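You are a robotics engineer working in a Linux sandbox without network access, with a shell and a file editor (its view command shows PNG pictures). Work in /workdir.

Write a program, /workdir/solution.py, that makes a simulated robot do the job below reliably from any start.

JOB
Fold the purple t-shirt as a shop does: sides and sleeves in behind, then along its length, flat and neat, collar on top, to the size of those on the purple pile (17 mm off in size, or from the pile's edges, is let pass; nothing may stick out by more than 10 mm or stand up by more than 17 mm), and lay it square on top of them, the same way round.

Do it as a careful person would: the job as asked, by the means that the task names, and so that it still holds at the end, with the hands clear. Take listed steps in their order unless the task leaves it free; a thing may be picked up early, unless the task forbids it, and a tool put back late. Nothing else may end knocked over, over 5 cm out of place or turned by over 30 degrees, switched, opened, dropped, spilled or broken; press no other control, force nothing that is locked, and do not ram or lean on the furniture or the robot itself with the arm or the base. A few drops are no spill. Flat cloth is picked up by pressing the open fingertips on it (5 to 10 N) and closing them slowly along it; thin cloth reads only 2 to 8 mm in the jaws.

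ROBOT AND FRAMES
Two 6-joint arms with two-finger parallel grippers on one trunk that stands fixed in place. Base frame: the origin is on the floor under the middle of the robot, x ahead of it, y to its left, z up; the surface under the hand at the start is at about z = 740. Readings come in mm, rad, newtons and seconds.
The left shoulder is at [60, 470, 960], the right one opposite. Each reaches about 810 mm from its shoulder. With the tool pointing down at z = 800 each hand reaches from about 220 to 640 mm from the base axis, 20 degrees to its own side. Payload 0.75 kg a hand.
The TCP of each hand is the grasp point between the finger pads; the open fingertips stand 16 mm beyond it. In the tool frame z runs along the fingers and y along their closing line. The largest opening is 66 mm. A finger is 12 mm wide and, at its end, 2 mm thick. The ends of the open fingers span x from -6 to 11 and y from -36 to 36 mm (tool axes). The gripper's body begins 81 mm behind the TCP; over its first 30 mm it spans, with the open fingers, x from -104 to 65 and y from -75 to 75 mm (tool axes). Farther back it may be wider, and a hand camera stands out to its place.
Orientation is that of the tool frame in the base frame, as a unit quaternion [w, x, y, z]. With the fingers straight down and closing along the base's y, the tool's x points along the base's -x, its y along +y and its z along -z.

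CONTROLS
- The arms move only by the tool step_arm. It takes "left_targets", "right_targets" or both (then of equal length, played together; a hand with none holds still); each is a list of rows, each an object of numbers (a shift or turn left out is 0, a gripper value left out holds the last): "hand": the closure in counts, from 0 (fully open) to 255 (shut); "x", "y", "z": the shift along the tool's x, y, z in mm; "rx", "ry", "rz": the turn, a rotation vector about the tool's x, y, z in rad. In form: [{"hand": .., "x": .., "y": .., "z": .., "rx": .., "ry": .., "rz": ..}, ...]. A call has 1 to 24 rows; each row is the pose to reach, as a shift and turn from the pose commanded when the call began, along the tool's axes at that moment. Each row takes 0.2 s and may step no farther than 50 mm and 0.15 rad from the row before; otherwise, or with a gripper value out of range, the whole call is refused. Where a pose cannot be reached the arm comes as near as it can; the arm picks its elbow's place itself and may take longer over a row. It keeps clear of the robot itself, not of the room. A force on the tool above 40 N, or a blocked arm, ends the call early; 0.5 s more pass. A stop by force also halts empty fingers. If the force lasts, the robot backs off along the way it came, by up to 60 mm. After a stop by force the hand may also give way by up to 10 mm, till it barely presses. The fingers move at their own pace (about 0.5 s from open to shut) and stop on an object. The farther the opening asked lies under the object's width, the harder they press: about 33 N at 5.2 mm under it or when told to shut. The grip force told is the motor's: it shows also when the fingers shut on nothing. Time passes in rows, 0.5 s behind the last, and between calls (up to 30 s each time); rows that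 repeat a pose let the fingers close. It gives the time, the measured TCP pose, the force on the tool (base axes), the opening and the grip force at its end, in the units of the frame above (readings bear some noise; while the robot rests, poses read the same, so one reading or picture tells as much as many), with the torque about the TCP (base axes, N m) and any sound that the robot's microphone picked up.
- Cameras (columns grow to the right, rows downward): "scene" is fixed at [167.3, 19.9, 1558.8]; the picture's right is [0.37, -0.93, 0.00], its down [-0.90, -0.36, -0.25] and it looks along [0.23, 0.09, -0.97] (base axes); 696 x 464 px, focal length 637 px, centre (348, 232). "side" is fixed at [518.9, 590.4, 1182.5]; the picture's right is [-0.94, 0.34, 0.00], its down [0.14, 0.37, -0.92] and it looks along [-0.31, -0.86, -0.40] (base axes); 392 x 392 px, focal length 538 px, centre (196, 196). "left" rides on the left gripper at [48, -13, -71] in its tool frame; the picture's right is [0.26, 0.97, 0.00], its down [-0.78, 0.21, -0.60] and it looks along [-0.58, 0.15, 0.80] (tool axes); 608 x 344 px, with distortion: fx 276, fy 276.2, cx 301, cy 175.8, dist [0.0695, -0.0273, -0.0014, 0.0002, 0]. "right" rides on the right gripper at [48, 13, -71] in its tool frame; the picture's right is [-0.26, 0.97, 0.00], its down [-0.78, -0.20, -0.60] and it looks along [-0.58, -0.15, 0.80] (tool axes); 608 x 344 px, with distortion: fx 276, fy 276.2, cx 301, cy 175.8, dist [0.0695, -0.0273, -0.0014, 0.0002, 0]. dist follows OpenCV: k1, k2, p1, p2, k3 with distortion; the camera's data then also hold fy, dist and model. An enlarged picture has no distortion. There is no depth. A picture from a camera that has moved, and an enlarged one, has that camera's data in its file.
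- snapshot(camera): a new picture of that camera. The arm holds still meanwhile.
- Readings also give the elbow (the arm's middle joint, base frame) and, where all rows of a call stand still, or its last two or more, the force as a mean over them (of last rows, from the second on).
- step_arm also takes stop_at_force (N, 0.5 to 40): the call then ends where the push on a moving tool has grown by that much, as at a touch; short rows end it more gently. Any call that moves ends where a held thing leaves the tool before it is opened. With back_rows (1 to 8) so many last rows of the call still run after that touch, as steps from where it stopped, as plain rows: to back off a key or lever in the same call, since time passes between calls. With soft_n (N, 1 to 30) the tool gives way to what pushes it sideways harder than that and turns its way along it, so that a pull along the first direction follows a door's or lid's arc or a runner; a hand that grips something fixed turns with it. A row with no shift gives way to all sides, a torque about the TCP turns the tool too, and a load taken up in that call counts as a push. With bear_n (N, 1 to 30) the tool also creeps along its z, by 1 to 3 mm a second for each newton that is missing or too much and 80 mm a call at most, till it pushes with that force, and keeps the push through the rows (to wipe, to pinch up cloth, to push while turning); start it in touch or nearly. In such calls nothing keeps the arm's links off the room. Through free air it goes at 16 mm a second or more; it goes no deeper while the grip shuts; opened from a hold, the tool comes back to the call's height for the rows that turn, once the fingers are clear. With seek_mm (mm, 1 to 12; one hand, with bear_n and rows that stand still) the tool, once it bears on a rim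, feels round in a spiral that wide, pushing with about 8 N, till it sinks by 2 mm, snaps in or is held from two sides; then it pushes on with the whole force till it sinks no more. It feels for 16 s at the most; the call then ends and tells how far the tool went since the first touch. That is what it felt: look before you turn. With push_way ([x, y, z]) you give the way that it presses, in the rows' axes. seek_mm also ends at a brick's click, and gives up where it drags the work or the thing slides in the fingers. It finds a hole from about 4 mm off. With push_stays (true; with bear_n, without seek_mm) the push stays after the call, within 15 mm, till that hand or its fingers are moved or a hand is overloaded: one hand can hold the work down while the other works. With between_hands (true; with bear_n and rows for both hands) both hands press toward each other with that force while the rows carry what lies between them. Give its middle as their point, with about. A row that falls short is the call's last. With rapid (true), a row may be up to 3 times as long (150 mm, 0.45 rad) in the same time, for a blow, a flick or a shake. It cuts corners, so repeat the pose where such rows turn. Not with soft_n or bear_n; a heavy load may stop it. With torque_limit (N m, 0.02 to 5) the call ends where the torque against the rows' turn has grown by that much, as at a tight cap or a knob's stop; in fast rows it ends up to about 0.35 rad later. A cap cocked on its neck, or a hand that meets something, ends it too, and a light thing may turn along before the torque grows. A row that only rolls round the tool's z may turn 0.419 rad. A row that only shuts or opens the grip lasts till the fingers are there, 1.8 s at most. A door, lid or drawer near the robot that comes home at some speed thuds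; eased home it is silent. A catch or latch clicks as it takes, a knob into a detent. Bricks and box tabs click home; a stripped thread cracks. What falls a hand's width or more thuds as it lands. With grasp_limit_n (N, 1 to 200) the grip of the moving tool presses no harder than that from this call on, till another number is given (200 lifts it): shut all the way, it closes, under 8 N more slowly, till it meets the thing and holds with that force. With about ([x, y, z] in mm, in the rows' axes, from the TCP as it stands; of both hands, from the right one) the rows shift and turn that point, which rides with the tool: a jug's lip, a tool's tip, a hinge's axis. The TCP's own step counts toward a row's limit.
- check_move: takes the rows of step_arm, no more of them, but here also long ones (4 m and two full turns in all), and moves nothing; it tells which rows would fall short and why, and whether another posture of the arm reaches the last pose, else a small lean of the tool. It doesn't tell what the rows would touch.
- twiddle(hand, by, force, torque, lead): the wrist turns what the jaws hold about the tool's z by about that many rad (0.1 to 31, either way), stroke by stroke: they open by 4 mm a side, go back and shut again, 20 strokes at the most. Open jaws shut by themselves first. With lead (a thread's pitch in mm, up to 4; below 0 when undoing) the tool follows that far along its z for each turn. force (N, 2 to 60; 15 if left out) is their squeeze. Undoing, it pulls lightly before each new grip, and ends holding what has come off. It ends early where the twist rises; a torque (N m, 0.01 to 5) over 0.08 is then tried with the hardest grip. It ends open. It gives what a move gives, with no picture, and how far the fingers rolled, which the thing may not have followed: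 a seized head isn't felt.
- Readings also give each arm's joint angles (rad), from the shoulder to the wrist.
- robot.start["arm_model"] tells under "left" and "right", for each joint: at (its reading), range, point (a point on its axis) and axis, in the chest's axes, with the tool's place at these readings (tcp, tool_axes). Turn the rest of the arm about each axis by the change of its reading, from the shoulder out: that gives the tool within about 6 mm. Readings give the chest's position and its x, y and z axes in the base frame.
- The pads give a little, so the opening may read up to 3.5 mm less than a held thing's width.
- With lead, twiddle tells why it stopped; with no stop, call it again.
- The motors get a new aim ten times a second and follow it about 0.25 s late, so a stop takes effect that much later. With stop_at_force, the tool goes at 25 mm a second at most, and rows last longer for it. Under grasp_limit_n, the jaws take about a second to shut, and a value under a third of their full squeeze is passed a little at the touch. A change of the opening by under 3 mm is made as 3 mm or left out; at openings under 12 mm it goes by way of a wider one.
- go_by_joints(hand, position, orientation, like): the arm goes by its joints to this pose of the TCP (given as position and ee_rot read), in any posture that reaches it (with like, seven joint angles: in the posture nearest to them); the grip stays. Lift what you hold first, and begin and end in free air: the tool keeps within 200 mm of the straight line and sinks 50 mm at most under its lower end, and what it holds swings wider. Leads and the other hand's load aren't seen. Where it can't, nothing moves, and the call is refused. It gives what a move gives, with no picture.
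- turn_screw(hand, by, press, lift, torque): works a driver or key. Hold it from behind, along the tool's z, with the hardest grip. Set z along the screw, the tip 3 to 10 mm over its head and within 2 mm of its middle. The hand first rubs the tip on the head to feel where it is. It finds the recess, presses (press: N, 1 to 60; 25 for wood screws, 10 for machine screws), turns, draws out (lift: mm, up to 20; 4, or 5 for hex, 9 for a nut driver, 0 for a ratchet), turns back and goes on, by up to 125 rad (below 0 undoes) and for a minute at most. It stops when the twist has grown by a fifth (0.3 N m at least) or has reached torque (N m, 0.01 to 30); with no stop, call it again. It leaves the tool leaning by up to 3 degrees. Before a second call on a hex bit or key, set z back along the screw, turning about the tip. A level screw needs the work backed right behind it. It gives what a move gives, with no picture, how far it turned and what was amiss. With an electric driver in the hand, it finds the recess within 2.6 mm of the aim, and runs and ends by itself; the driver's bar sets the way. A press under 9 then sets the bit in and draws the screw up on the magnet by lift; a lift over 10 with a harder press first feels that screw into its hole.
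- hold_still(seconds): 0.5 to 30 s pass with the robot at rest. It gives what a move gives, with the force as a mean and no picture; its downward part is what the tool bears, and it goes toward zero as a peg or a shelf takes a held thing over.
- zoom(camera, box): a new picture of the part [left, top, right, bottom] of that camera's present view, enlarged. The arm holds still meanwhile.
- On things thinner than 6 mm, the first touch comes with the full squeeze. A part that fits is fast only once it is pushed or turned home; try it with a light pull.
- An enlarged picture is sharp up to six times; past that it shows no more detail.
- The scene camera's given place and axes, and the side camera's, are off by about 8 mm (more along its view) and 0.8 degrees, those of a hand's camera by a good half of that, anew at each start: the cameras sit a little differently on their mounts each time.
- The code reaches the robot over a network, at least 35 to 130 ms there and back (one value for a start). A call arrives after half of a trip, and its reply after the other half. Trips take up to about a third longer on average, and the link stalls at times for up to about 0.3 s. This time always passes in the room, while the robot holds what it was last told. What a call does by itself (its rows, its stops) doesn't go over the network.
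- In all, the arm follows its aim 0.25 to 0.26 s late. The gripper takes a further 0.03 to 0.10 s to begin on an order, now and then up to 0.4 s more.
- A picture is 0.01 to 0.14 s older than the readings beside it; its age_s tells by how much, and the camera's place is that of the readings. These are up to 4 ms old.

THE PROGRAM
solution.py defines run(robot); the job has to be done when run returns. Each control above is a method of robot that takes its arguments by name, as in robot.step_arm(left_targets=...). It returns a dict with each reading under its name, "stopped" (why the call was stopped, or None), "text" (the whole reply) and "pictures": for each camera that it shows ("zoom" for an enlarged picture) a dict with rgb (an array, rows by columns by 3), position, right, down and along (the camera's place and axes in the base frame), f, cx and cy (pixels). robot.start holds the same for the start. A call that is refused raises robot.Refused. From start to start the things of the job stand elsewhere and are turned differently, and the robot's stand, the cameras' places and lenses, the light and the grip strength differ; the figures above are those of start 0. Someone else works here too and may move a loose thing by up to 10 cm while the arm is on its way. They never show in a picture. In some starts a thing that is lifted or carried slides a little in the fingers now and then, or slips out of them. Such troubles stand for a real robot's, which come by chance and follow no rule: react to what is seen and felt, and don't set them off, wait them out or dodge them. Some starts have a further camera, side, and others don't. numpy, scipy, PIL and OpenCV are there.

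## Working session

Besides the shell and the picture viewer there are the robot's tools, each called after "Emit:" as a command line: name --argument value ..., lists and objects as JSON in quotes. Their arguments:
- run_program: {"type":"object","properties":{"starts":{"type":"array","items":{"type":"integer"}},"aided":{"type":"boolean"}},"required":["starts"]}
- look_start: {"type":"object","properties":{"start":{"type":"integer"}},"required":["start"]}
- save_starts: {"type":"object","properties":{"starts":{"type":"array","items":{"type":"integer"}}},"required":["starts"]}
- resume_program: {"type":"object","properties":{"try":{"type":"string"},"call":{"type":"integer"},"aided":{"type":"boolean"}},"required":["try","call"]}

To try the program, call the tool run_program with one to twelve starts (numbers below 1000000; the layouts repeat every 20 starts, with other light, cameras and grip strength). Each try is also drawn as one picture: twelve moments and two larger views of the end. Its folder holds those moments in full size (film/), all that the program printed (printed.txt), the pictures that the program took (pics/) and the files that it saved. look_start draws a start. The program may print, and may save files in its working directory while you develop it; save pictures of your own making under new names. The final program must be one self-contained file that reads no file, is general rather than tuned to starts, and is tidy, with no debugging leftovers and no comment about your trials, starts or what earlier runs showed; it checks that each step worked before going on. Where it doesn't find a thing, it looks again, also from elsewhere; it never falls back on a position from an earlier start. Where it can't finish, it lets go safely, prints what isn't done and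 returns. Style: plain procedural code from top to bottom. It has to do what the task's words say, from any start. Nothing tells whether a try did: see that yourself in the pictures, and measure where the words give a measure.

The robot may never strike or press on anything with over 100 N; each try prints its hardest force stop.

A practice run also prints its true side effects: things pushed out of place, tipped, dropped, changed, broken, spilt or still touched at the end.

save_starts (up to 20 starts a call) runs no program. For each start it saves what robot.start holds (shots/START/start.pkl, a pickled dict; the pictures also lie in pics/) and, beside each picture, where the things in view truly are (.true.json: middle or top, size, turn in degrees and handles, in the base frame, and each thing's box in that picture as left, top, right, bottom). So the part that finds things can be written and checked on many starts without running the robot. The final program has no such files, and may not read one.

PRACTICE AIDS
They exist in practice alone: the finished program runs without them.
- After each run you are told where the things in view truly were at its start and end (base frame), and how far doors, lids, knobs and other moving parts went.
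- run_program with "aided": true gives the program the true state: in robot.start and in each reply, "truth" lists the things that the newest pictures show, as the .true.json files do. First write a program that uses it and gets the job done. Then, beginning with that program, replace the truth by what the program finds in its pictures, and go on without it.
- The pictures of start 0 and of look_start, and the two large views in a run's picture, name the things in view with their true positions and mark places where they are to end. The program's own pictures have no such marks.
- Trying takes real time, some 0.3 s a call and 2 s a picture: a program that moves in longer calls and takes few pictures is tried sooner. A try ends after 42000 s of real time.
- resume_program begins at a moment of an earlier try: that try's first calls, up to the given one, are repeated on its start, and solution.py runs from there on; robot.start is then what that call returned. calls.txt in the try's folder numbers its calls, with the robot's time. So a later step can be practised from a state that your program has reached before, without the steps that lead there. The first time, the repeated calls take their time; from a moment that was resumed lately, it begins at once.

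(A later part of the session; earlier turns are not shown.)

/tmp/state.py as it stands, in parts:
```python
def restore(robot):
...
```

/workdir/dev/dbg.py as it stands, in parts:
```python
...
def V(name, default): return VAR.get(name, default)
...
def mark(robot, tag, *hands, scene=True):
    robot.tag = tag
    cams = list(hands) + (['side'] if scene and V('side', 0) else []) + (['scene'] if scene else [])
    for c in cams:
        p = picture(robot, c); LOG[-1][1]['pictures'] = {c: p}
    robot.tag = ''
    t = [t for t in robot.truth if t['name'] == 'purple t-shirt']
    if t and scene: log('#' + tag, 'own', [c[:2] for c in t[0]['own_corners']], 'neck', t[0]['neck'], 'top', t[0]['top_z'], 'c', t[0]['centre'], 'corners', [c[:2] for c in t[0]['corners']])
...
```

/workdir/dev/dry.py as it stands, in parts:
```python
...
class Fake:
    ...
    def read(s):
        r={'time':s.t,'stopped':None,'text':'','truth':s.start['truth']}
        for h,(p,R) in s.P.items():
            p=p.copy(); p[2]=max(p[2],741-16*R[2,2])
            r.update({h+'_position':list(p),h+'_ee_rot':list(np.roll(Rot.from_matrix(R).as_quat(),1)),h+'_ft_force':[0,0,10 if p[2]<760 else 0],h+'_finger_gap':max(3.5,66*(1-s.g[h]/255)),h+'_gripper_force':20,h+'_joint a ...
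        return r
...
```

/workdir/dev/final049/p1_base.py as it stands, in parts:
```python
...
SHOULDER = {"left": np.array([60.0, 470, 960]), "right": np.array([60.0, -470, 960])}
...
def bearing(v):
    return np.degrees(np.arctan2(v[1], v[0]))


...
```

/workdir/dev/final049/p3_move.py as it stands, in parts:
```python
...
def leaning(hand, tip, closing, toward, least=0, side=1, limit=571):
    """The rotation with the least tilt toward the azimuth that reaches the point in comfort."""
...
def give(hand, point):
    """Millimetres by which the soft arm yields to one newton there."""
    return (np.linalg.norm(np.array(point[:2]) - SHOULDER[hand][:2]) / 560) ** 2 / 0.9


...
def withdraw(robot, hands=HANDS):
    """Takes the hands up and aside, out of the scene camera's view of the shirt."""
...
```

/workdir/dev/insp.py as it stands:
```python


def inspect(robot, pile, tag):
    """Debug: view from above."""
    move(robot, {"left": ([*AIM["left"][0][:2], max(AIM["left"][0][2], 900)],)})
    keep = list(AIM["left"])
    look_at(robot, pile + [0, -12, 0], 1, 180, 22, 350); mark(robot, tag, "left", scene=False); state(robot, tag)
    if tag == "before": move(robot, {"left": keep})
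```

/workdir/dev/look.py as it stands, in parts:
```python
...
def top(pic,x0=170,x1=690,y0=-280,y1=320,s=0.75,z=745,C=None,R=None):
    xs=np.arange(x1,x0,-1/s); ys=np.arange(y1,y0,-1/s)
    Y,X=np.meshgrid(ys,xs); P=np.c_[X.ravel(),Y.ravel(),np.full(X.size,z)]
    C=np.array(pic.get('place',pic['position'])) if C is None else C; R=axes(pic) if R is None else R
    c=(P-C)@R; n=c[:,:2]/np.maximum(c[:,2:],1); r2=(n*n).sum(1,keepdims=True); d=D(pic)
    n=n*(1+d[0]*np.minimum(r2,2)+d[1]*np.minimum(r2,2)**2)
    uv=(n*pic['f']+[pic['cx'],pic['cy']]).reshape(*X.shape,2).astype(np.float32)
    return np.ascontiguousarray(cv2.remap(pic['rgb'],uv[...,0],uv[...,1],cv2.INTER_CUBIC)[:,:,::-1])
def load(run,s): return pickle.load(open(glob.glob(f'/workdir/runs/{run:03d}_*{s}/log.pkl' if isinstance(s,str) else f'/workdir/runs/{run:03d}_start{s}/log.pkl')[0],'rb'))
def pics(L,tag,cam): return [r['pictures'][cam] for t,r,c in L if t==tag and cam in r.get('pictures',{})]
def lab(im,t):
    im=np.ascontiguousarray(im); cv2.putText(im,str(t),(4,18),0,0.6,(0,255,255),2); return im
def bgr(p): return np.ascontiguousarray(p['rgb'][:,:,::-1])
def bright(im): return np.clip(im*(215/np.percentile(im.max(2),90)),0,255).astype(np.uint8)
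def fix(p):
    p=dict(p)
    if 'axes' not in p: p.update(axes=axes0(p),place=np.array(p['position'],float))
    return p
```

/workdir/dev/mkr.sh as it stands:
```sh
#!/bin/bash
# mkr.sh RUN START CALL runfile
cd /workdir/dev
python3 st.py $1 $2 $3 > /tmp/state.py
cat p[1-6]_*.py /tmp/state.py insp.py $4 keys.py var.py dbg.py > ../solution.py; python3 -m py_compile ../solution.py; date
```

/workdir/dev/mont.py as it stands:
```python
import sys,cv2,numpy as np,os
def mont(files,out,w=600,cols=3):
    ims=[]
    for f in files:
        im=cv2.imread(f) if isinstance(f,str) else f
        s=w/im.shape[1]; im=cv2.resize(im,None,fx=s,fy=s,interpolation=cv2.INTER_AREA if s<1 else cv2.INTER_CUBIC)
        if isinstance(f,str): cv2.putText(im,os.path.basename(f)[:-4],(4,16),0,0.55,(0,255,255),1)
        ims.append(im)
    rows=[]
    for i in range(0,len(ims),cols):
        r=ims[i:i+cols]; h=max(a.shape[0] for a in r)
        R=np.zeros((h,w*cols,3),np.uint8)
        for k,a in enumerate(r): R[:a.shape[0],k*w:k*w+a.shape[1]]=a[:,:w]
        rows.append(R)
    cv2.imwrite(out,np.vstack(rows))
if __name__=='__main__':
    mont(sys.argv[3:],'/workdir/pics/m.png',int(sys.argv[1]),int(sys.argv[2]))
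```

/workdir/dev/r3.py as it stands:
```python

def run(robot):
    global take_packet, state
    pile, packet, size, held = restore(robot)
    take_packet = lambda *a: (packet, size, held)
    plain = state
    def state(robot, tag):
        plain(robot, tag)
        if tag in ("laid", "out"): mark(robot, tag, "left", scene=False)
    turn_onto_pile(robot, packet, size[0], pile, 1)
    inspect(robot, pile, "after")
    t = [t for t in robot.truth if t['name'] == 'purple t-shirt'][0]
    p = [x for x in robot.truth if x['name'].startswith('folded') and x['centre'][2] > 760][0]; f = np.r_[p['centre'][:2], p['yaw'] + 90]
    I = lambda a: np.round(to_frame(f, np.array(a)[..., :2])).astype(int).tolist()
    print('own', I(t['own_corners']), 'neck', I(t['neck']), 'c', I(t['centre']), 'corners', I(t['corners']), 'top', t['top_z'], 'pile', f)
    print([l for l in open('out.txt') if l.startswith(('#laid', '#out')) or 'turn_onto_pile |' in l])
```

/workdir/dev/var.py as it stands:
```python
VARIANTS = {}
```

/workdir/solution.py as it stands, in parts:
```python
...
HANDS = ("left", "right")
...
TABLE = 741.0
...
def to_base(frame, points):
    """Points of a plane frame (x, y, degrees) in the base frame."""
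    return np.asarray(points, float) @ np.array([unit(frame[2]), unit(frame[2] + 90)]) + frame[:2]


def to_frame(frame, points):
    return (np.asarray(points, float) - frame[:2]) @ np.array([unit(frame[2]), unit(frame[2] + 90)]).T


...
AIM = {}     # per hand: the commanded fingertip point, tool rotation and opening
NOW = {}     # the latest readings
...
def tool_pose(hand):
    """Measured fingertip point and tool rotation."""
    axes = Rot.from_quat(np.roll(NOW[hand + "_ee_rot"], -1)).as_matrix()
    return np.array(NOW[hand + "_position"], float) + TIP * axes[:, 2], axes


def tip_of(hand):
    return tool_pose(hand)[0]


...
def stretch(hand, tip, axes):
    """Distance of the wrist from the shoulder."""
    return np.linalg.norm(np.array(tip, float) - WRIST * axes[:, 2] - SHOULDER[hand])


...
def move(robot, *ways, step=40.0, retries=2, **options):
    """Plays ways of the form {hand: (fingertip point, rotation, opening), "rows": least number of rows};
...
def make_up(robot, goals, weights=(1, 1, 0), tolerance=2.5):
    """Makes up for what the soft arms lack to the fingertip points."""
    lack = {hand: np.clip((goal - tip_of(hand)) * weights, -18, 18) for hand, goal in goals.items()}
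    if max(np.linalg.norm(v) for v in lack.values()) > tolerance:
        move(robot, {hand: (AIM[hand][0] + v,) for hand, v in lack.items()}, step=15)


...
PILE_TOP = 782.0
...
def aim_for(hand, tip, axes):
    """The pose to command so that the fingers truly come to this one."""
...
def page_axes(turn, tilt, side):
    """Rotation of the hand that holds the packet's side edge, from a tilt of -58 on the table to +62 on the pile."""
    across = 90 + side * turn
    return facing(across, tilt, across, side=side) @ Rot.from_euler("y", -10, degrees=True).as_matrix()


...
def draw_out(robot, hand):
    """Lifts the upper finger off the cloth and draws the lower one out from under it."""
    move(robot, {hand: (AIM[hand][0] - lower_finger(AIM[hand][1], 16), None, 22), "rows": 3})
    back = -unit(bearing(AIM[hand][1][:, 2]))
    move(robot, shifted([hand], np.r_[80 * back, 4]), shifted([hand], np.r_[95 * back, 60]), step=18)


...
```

```bash
cd /workdir/dev && grep -n "take_packet\|turn_onto" ../runs/039_start209/out.txt | tail -8 | cut -c1-200; python3 - <<'EOF'
from look import *
from scipy.spatial.transform import Rotation as Rot
for run,s in ((39,209),(48,206),(48,230)):
    L=load(run,s)
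    i=[k for k,x in enumerate(L) if x[0]=='scooped'][0]
    r=L[i-1][1]; a=L[i][2]['left']
    R=Rot.from_quat(np.roll(r['left_ee_rot'],-1)).as_matrix(); tip=np.array(r['left_position'])+16*R[:,2]
    print(s,i,'e',(tip-a[0]).round(1),'rot',np.degrees(Rot.from_matrix(R@a[1].T).as_rotvec()).round(1), tip.round(1))
EOF
python3 st.py 39 209 110 | cut -c1-200; cat tv.sh
```

```text
119:  t=138.2 turn_onto_pile>take_packet | l [386.3, 102.7, 768.1] e=[0.5, 0.2, 2.7] F=[-6, 5, 5] g=56.1
120:  t=142.5 turn_onto_pile>take_packet | l [399.0, 49.4, 770.5] e=[4.2, 0.2, 1.1] F=[4, -2, -1] g=56.1
123:  t=144.4 turn_onto_pile>take_packet | l [400.0, 59.7, 768.6] e=[0.3, -3.6, 2.1] F=[2, -4, 2] g=6.3
125:  t=147.3 take_packet>withdraw | r [281.2, -303.4, 950.1] e=[1.2, 6.6, 0.1] F=[7, 7, 0] g=66.0
127:  t=151.5 with_retries>turn_onto_pile | l [382.9, 478.4, 797.4] e=[-0.3, -1.2, 4.6] F=[-6, 4, 6] g=6.0
128:  t=152.4 turn_onto_pile>make_up | l [382.7, 478.0, 791.5] e=[-0.9, -2.5, 3.5] F=[-7, 2, 6] g=6.0
130:  t=153.6 turn_onto_pile>draw_out | l [381.3, 481.9, 791.2] e=[-1.6, -2.8, -4.8] F=[8, -5, -9] g=21.9
131:  t=156.0 turn_onto_pile>draw_out | l [393.2, 393.4, 847.9] e=[-1.5, 3.0, -8.2] F=[0, 0, -8] g=21.9
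209 112 e [ 1.2 -2.2  1.5] rot [-0.2  0.1  0.3] [400.9  61.1 768. ]
206 113 e [-0.1 -0.6 -1.8] rot [ 0.2  0.  -0.2] [380.   36.2 762.5]
230 114 e [-0.4 -3.3  1.7] rot [-0.5  0.  -0.1] [416.3  66.7 773.9]
def restore(robot):
    VAR['start'] = 209; VAR['side'] = False; VAR.update(VARIANTS.get('r', {}))
    SCENE.update(place=np.array([161.59811883664977, 13.39739089145117, 1537.2903185683338]), axes=np.array([[0.20755199149619333, -0.9420738686162679, 0.26347485059554115], [-0.9782130250155638, -0.1
    MOUNT['left'] = np.array([49.7, -9.7, -81.4])
    AIM['left'] = [np.array([394.7776444477159, 49.25467450104572, 769.4401919383107]), np.array([[-0.9880725854583967, 0.015441148444811037, 0.15321271748867496], [-0.1202376955769961, 0.544243675918
    MOUNT['right'] = np.array([45.3, 13.6, -71.8])
    AIM['right'] = [np.array([394.22924643900546, -11.622202730450299, 747.0]), np.array([[-0.5891669048045654, -0.8080113602437827, 0.0], [-0.8080113602437827, 0.5891669048045654, 0.0], [0.0, 0.0, -1
    NOW.update(robot.start)
    MODEL.update({'left': {'at': [0.65869, 0.30002, 0.0, 1.45299, -0.00035, 1.40359, 0.65293], 'range': [[-3.05433, 3.05433], [-1.81514, 1.22173], [0.0, 0.0], [0.03491, 3.10669], [-3.05433, 3.05433], 
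    OFFSETS['left'] = np.radians([-0.0, -1.8, -0.0, 0.4, -1.8, 0.6, 2.0, 0.4, 0.1, 0.0])
    return np.array([361.7, 526.8, 16.3]), np.array([384.2, 13.8, -2.2]), np.array([229.5, 190.4]), np.array([15.5, 49.7])
#!/bin/bash
# tv.sh 'tuple expression in b (= hanging-41)' [more variant args]
echo "VARIANTS = {'r': dict(turn=lambda top: (lambda b: $1)(top - 24), $2)}" > /workdir/dev/var.py
cd /workdir/dev; ./mkr.sh ${R:-34} ${S:-11} ${C:-116} r3.py
```

```bash
cd /workdir/dev && python3 st.py 39 209 110 > state309.py && cat > r6.py <<'EOF'

def run(robot):
    pile, packet, size, held = restore(robot)
    for hand in HANDS:
        tip, axes = tool_pose(hand); AIM[hand] = [tip - [0.3, -2, 1], axes, 0 if hand == 'left' else 66]
    size, held, side, hand = np.array([230, 186.]), np.array([12, 49.]), 1, 'left'
    f = np.r_[361, 522, 15]
    def show(tag):
        p = [x for x in robot.truth if x['name'].startswith('folded') and x['centre'][2] > 760]
        t = [t for t in robot.truth if t['name'] == 'purple t-shirt'][0]
        I = lambda a: np.round(to_frame(f, np.array(a)[..., :2])).astype(int).tolist()
        print(tag, 'pile', *[(I(q['centre']), q['centre'][2], q['yaw'] + 90) for q in p], 'tip', I(tip_of('left')), round(tip_of('left')[2]), 'c', I(t['centre']), t['centre'][2], 'own', I(t['own_corners']), 'top', t['top_z'])
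    t = [t for t in robot.truth if t['name'] == 'purple t-shirt']
    print(tip_of('left').round(), NOW['left_finger_gap'], t and (t[0]['corners'], t[0]['own_corners']))
    hanging, half = abs(held[1]) + size[1] / 2, size[1] / 2
    pile = np.r_[to_base(pile, [-3, -2 * side]), pile[2]]
    def way(across, height, tilt):
        tip = np.r_[to_base(pile, [held[0], side * across]), PILE_TOP + height]
        while stretch(hand, tip, page_axes(pile[2], tilt, side)) > 571 and abs(tilt) > 2:
            tilt -= np.sign(tilt)
        return {hand: aim_for(hand, tip, page_axes(pile[2], tilt, side))}
    low = hanging - (PILE_TOP - TABLE) - 16
    cross = V('cross', None)(half, hanging)
    ways = [{hand: ([*(tip_of(hand)[:2] + [0, 40 * side]), TABLE + 78], page_axes(packet[2], -50, side))}, *[way(*w) for w in cross],
         way(half + 90, 76, -14), way(half + 117, low, 10), way(half + 60, low + 1, 34), way(half - 15, low + 6, 58),
         way(half - 75, 70, 66), way(half - hanging + 14, 46, 64), way(half - hanging, 24, 62)]
    move(robot, *ways, step=V('step', 90), rapid=True)
    end = np.r_[to_base(pile, held * [1, -1]), PILE_TOP + 24]
    make_up(robot, {hand: aim_for(hand, end, AIM[hand][1])[0]}, (1, 1, 1), tolerance=3.5)
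    draw_out(robot, hand)
    inspect(robot, pile, 'after')
    show('end')
EOF
cat > t6.sh <<'EOF'
#!/bin/bash
# t6.sh 'cross expression in h (half), g (hanging)' [more]
cd /workdir/dev
echo "VARIANTS = {'r': dict(cross=lambda h, g: $1, $2)}" > /tmp/var.py
cat p[1-6]_*.py state309.py insp.py r6.py keys.py /tmp/var.py dbg.py > ../solution.py; python3 -m py_compile ../solution.py; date
EOF
chmod +x t6.sh; ./t6.sh '((-h-40,52,-52),(-h+20,85,-54),(h-60,g-29,-52),(h+15,84,-38))'
```

```text
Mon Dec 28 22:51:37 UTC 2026
```

Emit:
resume_program --try "049_start309" --call 105 --aided true

```text
start 309: the program ran to its end; ended at 161 s after 7 calls; force stops 0; side effects: none; picture: runs/050_start309/film.png
truly, at the start (base frame, mm): purple t-shirt middle [431.0, 20.0, 742.0], its own corners (two of the hem, then the upper outer ends) [[200.0, -147.0, 742.0], [200.0, 186.0, 742.0], [546.0, 272.0, 743.0], [546.0, -232.0, 743.0]], the middle of its top edge [634.0, 20.0, 742.0], 100% lying open
truly, at the end (base frame, mm): purple t-shirt middle [350.0, 512.0, 791.0], its own corners (two of the hem, then the upper outer ends) [[432.0, 585.0, 792.0], [434.0, 506.0, 791.0], [389.0, 570.0, 799.0], [398.0, 473.0, 790.0]], the middle of its top edge [434.0, 543.0, 783.0], 26% lying open; folded purple t-shirt middle [329.0, 569.0, 771.0], turned -64.0 degrees; folded purple t-shirt middle [374.0, 525.0, 750.0], turned -77.0 degrees; confetti tube middle [570.0, -474.0, 845.0], turned -95.0 degrees; confetti tube middle [575.0, -557.0, 845.0], turned -88.0 degrees
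[401.  54. 767.] 8.2 ([[464.0, 110.0, 745.0], [281.0, 98.0, 744.0], [275.0, -72.0, 761.0], [481.0, -81.0, 744.0]], [[461.0, -17.0, 746.0], [446.0, 34.0, 751.0], [421.0, -39.0, 753.0], [408.0, 56.0, 770.0]])
end pile ([-19, 54], 771.0, 26.0) tip [-46, -2] 1019 c [-13, -7] 791.0 own [[85, 42], [66, -34], [39, 39], [23, -57]] top 815.0
```

```bash
cd /workdir/dev && ./t6.sh '((-h-55,60,-52),(-h-5,g-18,-54),(h-90,g-6,-52),(h-10,g-42,-42),(h+50,80,-26))'
```

```text
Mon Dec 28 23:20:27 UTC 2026
```

Emit:
resume_program --try "049_start309" --call 105 --aided true

```text
start 309: the program ran to its end; ended at 161 s after 7 calls; force stops 0; side effects: none; picture: runs/051_start309/film.png
truly, at the start (base frame, mm): purple t-shirt middle [431.0, 20.0, 742.0], its own corners (two of the hem, then the upper outer ends) [[200.0, -147.0, 742.0], [200.0, 186.0, 742.0], [546.0, 272.0, 743.0], [546.0, -232.0, 743.0]], the middle of its top edge [634.0, 20.0, 742.0], 100% lying open
truly, at the end (base frame, mm): purple t-shirt middle [348.0, 517.0, 794.0], its own corners (two of the hem, then the upper outer ends) [[418.0, 628.0, 787.0], [429.0, 522.0, 793.0], [389.0, 574.0, 789.0], [397.0, 476.0, 803.0]], the middle of its top edge [432.0, 548.0, 783.0], 28% lying open; folded purple t-shirt middle [361.0, 521.0, 771.0], turned -74.0 degrees; confetti tube middle [570.0, -474.0, 845.0], turned -95.0 degrees; confetti tube middle [575.0, -557.0, 845.0], turned -88.0 degrees
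[401.  54. 767.] 8.2 ([[464.0, 110.0, 745.0], [281.0, 98.0, 744.0], [275.0, -72.0, 761.0], [481.0, -81.0, 744.0]], [[461.0, -17.0, 746.0], [446.0, 34.0, 751.0], [421.0, -39.0, 753.0], [408.0, 56.0, 770.0]])
end pile ([0, -1], 771.0, 16.0) tip [-46, -1] 1018 c [-14, -1] 794.0 own [[82, 88], [66, -18], [41, 43], [23, -54]] top 816.0
```

```bash
cd /workdir/dev && python3 - <<'EOF'
s=open('r6.py').read()
s=s.replace("    hanging, half = abs","""    for x, y, opening, closing in V('press', ()):
        spot = np.array([x, y], float)
        axes = leaning('right', [*spot, TABLE], closing, bearing(spot - SHOULDER['right'][:2]))
        move(robot, {'right': ([*spot, 805], axes, opening)}, {'right': ([*spot, 785],)},
             {'right': ([*spot, TABLE + 4 - 9 * give('right', spot)],), "rows": 3}, {"rows": 1})
        print('press', tip_of('right').round(), NOW['right_ft_force']); mark(robot, 'press', 'right', scene=False)
        move(robot, {'right': ([*spot, 805],), "rows": 2})
    if V('press', ()): withdraw(robot, ['right']); mark(robot, 'pressed')
    hanging, half = abs""")
s=s.replace("    move(robot, *ways, step=V('step', 90), rapid=True)\n","    t0 = NOW['time']; move(robot, *ways, step=V('step', 90), rapid=True); print('turn took', NOW['time'] - t0)\n")
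open('r6.py','w').write(s)
EOF
./t6.sh '((-h-45,66,-52),(-30,g-4,-52),(h+15,84,-38))' 'step=140'
```

```text
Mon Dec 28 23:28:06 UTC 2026
```

Emit:
resume_program --try "049_start309" --call 105 --aided true

```text
start 309: the program ran to its end; ended at 160 s after 7 calls; force stops 0; side effects: none; picture: runs/052_start309/film.png
truly, at the start (base frame, mm): purple t-shirt middle [431.0, 20.0, 742.0], its own corners (two of the hem, then the upper outer ends) [[200.0, -147.0, 742.0], [200.0, 186.0, 742.0], [546.0, 272.0, 743.0], [546.0, -232.0, 743.0]], the middle of its top edge [634.0, 20.0, 742.0], 100% lying open
truly, at the end (base frame, mm): purple t-shirt middle [348.0, 517.0, 795.0], its own corners (two of the hem, then the upper outer ends) [[420.0, 614.0, 787.0], [429.0, 520.0, 795.0], [388.0, 574.0, 793.0], [397.0, 475.0, 806.0]], the middle of its top edge [430.0, 547.0, 783.0], 28% lying open; folded purple t-shirt middle [363.0, 518.0, 771.0], turned -72.0 degrees; confetti tube middle [570.0, -474.0, 845.0], turned -95.0 degrees; confetti tube middle [575.0, -557.0, 845.0], turned -88.0 degrees
[401.  54. 767.] 8.2 ([[464.0, 110.0, 745.0], [281.0, 98.0, 744.0], [275.0, -72.0, 761.0], [481.0, -81.0, 744.0]], [[461.0, -17.0, 746.0], [446.0, 34.0, 751.0], [421.0, -39.0, 753.0], [408.0, 56.0, 770.0]])
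turn took 3.6999999999999886
end pile ([1, -4], 771.0, 18.0) tip [-46, -1] 1018 c [-14, -1] 795.0 own [[81, 74], [65, -20], [40, 43], [23, -55]] top 817.0
```

```bash
cd /workdir/dev && ./t6.sh '((-h-55,60,-52),(-h-5,g-18,-54),(h-90,g-6,-52),(h-10,g-42,-42),(h+50,80,-26))' 'press=((440,-72,32,178),(424,-72,32,178),(385,-71,32,178))'
```

```text
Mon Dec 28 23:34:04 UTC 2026
```

Emit:
resume_program --try "049_start309" --call 105 --aided true

```text
start 309: the program ran to its end; ended at 177 s after 19 calls; force stops 0; side effects: none; picture: runs/053_start309/film.png
truly, at the start (base frame, mm): purple t-shirt middle [431.0, 20.0, 742.0], its own corners (two of the hem, then the upper outer ends) [[200.0, -147.0, 742.0], [200.0, 186.0, 742.0], [546.0, 272.0, 743.0], [546.0, -232.0, 743.0]], the middle of its top edge [634.0, 20.0, 742.0], 100% lying open
truly, at the end (base frame, mm): purple t-shirt middle [349.0, 515.0, 794.0], its own corners (two of the hem, then the upper outer ends) [[420.0, 624.0, 787.0], [430.0, 518.0, 795.0], [390.0, 572.0, 788.0], [398.0, 473.0, 802.0]], the middle of its top edge [433.0, 547.0, 783.0], 28% lying open; folded purple t-shirt middle [361.0, 521.0, 771.0], turned -74.0 degrees; folded purple t-shirt middle [374.0, 524.0, 750.0], turned -77.0 degrees; confetti tube middle [570.0, -474.0, 845.0], turned -95.0 degrees; confetti tube middle [575.0, -557.0, 845.0], turned -88.0 degrees
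[401.  54. 767.] 8.2 ([[464.0, 110.0, 745.0], [281.0, 98.0, 744.0], [275.0, -72.0, 761.0], [481.0, -81.0, 744.0]], [[461.0, -17.0, 746.0], [446.0, 34.0, 751.0], [421.0, -39.0, 753.0], [408.0, 56.0, 770.0]])
press [442. -75. 744.] [1.9, 2.5, 8.9]
press [425. -76. 744.] [-11.5, -11.5, 9.4]
press [386. -74. 744.] [-1.9, -1.8, 9.3]
turn took 4.5
end pile ([0, -1], 771.0, 16.0) tip [-47, -1] 1018 c [-13, -4] 794.0 own [[83, 83], [66, -22], [41, 41], [23, -57]] top 816.0
```

```bash
cd /workdir/dev; python3 - <<'EOF'
from look import *
ims=[]
L=load(53,309)
for p in pics(L,'press','right')[:2]: ims.append(lab(bright(bgr(p)),'press'))
p=pics(L,'pressed','scene')[0]; ims.append(lab(bright(top(fix({k:v for k,v in p.items() if k not in('axes','place')}),240,560,-160,200,1.7,748)),'pressed'))
import glob
for r in (50,51,52,53):
    L=load(r,309); ims.append(lab(bright(bgr(pics(L,'after','left')[0])),r))
mont(ims,'../pics/m.png',600,3)
EOF
```

```text
(no output)
```

View /workdir/pics/m.png

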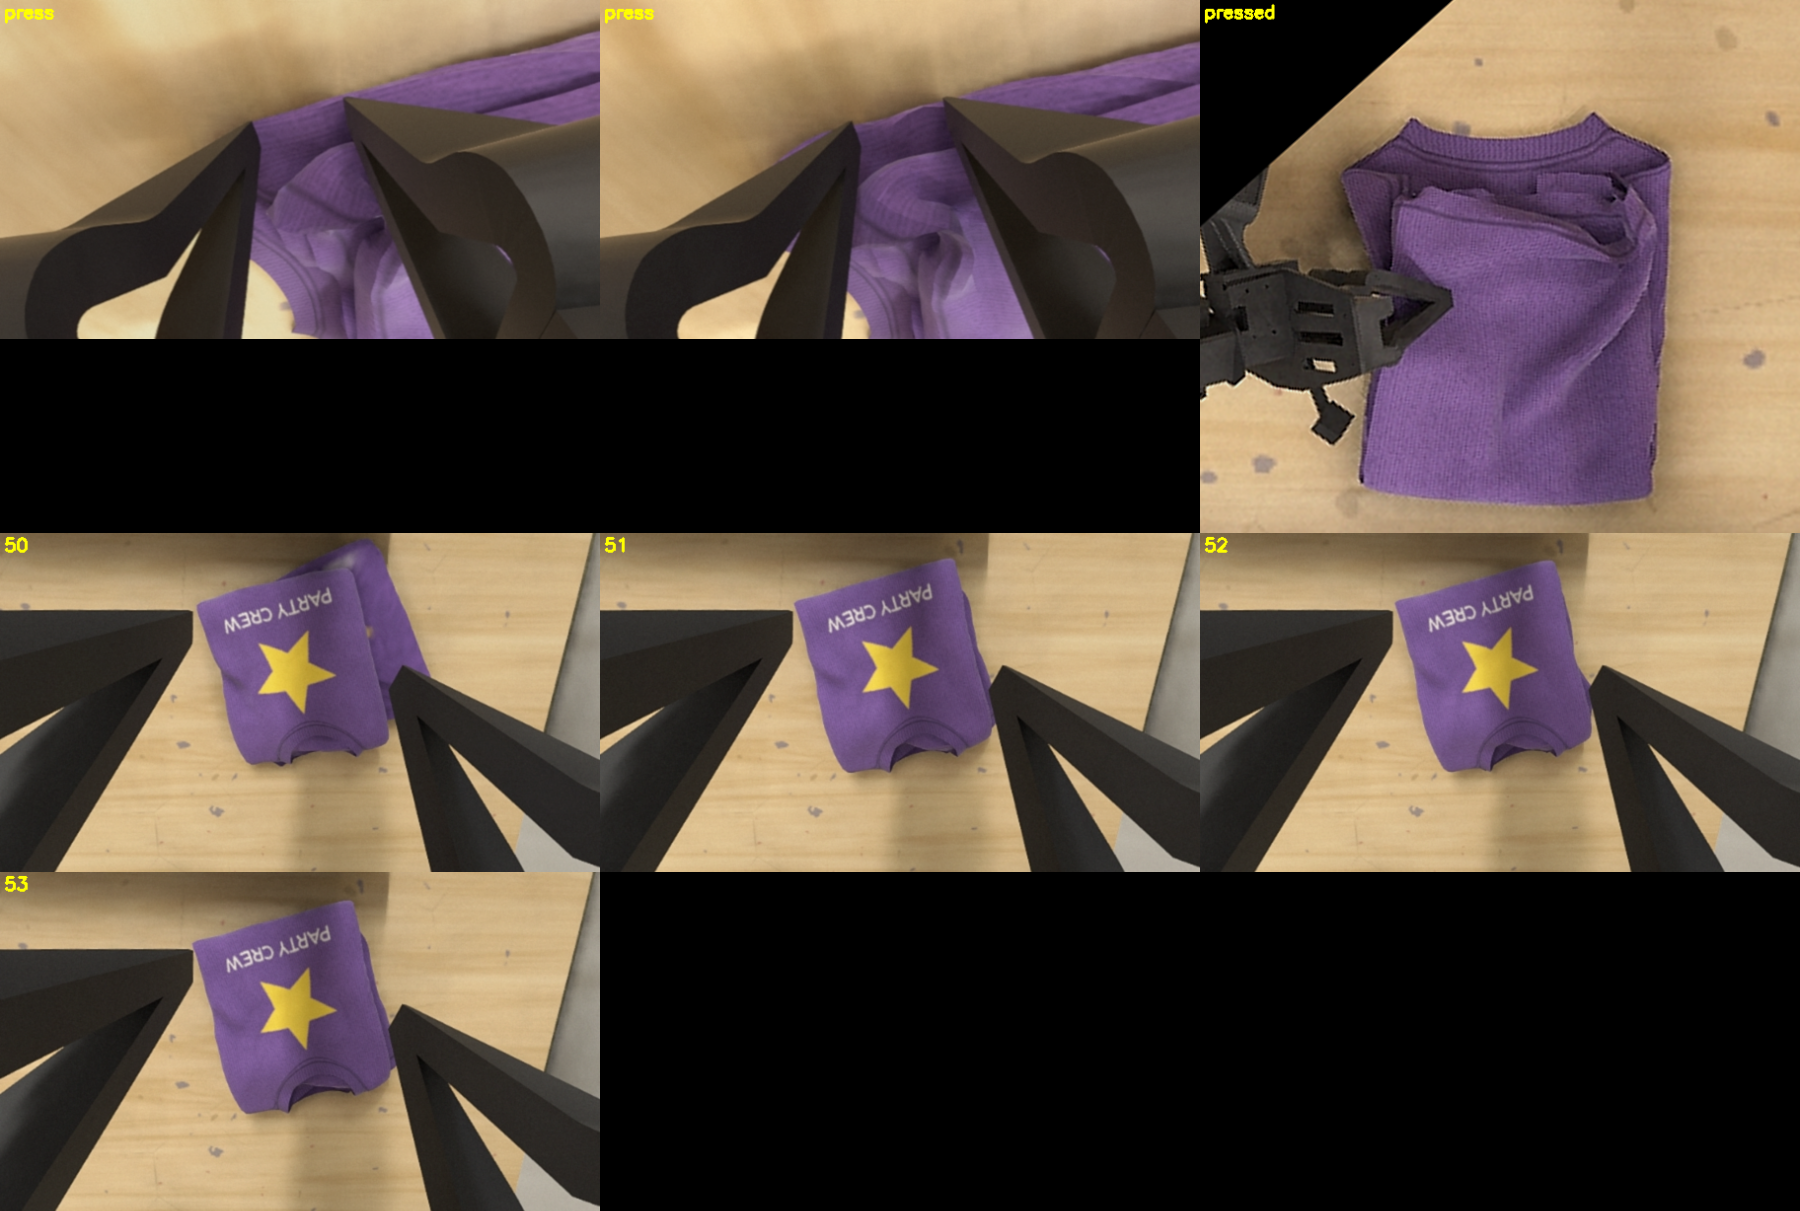

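```bash
cd /workdir/dev && ./t6.sh '((-h-45,62,-52),(-25,g-17,-52),(h+15,84,-38))' 'step=140'
```

```text
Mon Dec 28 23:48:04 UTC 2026
```

Emit:
resume_program --try "049_start309" --call 105 --aided true

```text
start 309: the program ran to its end; ended at 160 s after 7 calls; force stops 0; side effects: none; picture: runs/054_start309/film.png
truly, at the start (base frame, mm): purple t-shirt middle [431.0, 20.0, 742.0], its own corners (two of the hem, then the upper outer ends) [[200.0, -147.0, 742.0], [200.0, 186.0, 742.0], [546.0, 272.0, 743.0], [546.0, -232.0, 743.0]], the middle of its top edge [634.0, 20.0, 742.0], 100% lying open
truly, at the end (base frame, mm): purple t-shirt middle [349.0, 518.0, 795.0], its own corners (two of the hem, then the upper outer ends) [[418.0, 633.0, 788.0], [430.0, 521.0, 792.0], [390.0, 573.0, 795.0], [397.0, 474.0, 807.0]], the middle of its top edge [431.0, 546.0, 783.0], 28% lying open; folded purple t-shirt middle [361.0, 521.0, 771.0], turned -74.0 degrees; confetti tube middle [570.0, -474.0, 845.0], turned -95.0 degrees; confetti tube middle [575.0, -557.0, 845.0], turned -88.0 degrees
[401.  54. 767.] 8.2 ([[464.0, 110.0, 745.0], [281.0, 98.0, 744.0], [275.0, -72.0, 761.0], [481.0, -81.0, 744.0]], [[461.0, -17.0, 746.0], [446.0, 34.0, 751.0], [421.0, -39.0, 753.0], [408.0, 56.0, 770.0]])
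turn took 3.5
end pile ([0, -1], 771.0, 16.0) tip [-46, -1] 1019 c [-13, -1] 795.0 own [[84, 92], [66, -19], [41, 42], [22, -56]] top 817.0
```

```bash
cd /workdir/dev && python3 - <<'EOF'
from look import *
ims=[]
c=np.array([361,522,15])
for r in (51,52,53,54):
    L=load(r,309); p=pics(L,'after','left')[0]
    im=bright(top(p,c[0]-190,c[0]+190,c[1]-190,c[1]+190,1.5,797))
    M=cv2.getRotationMatrix2D((285,285),-15,1); ims.append(lab(cv2.warpAffine(im,M,(570,570))[50:520,50:520],r))
mont(ims,'../pics/m.png',470,4)
EOF
```

```text
(no output)
```

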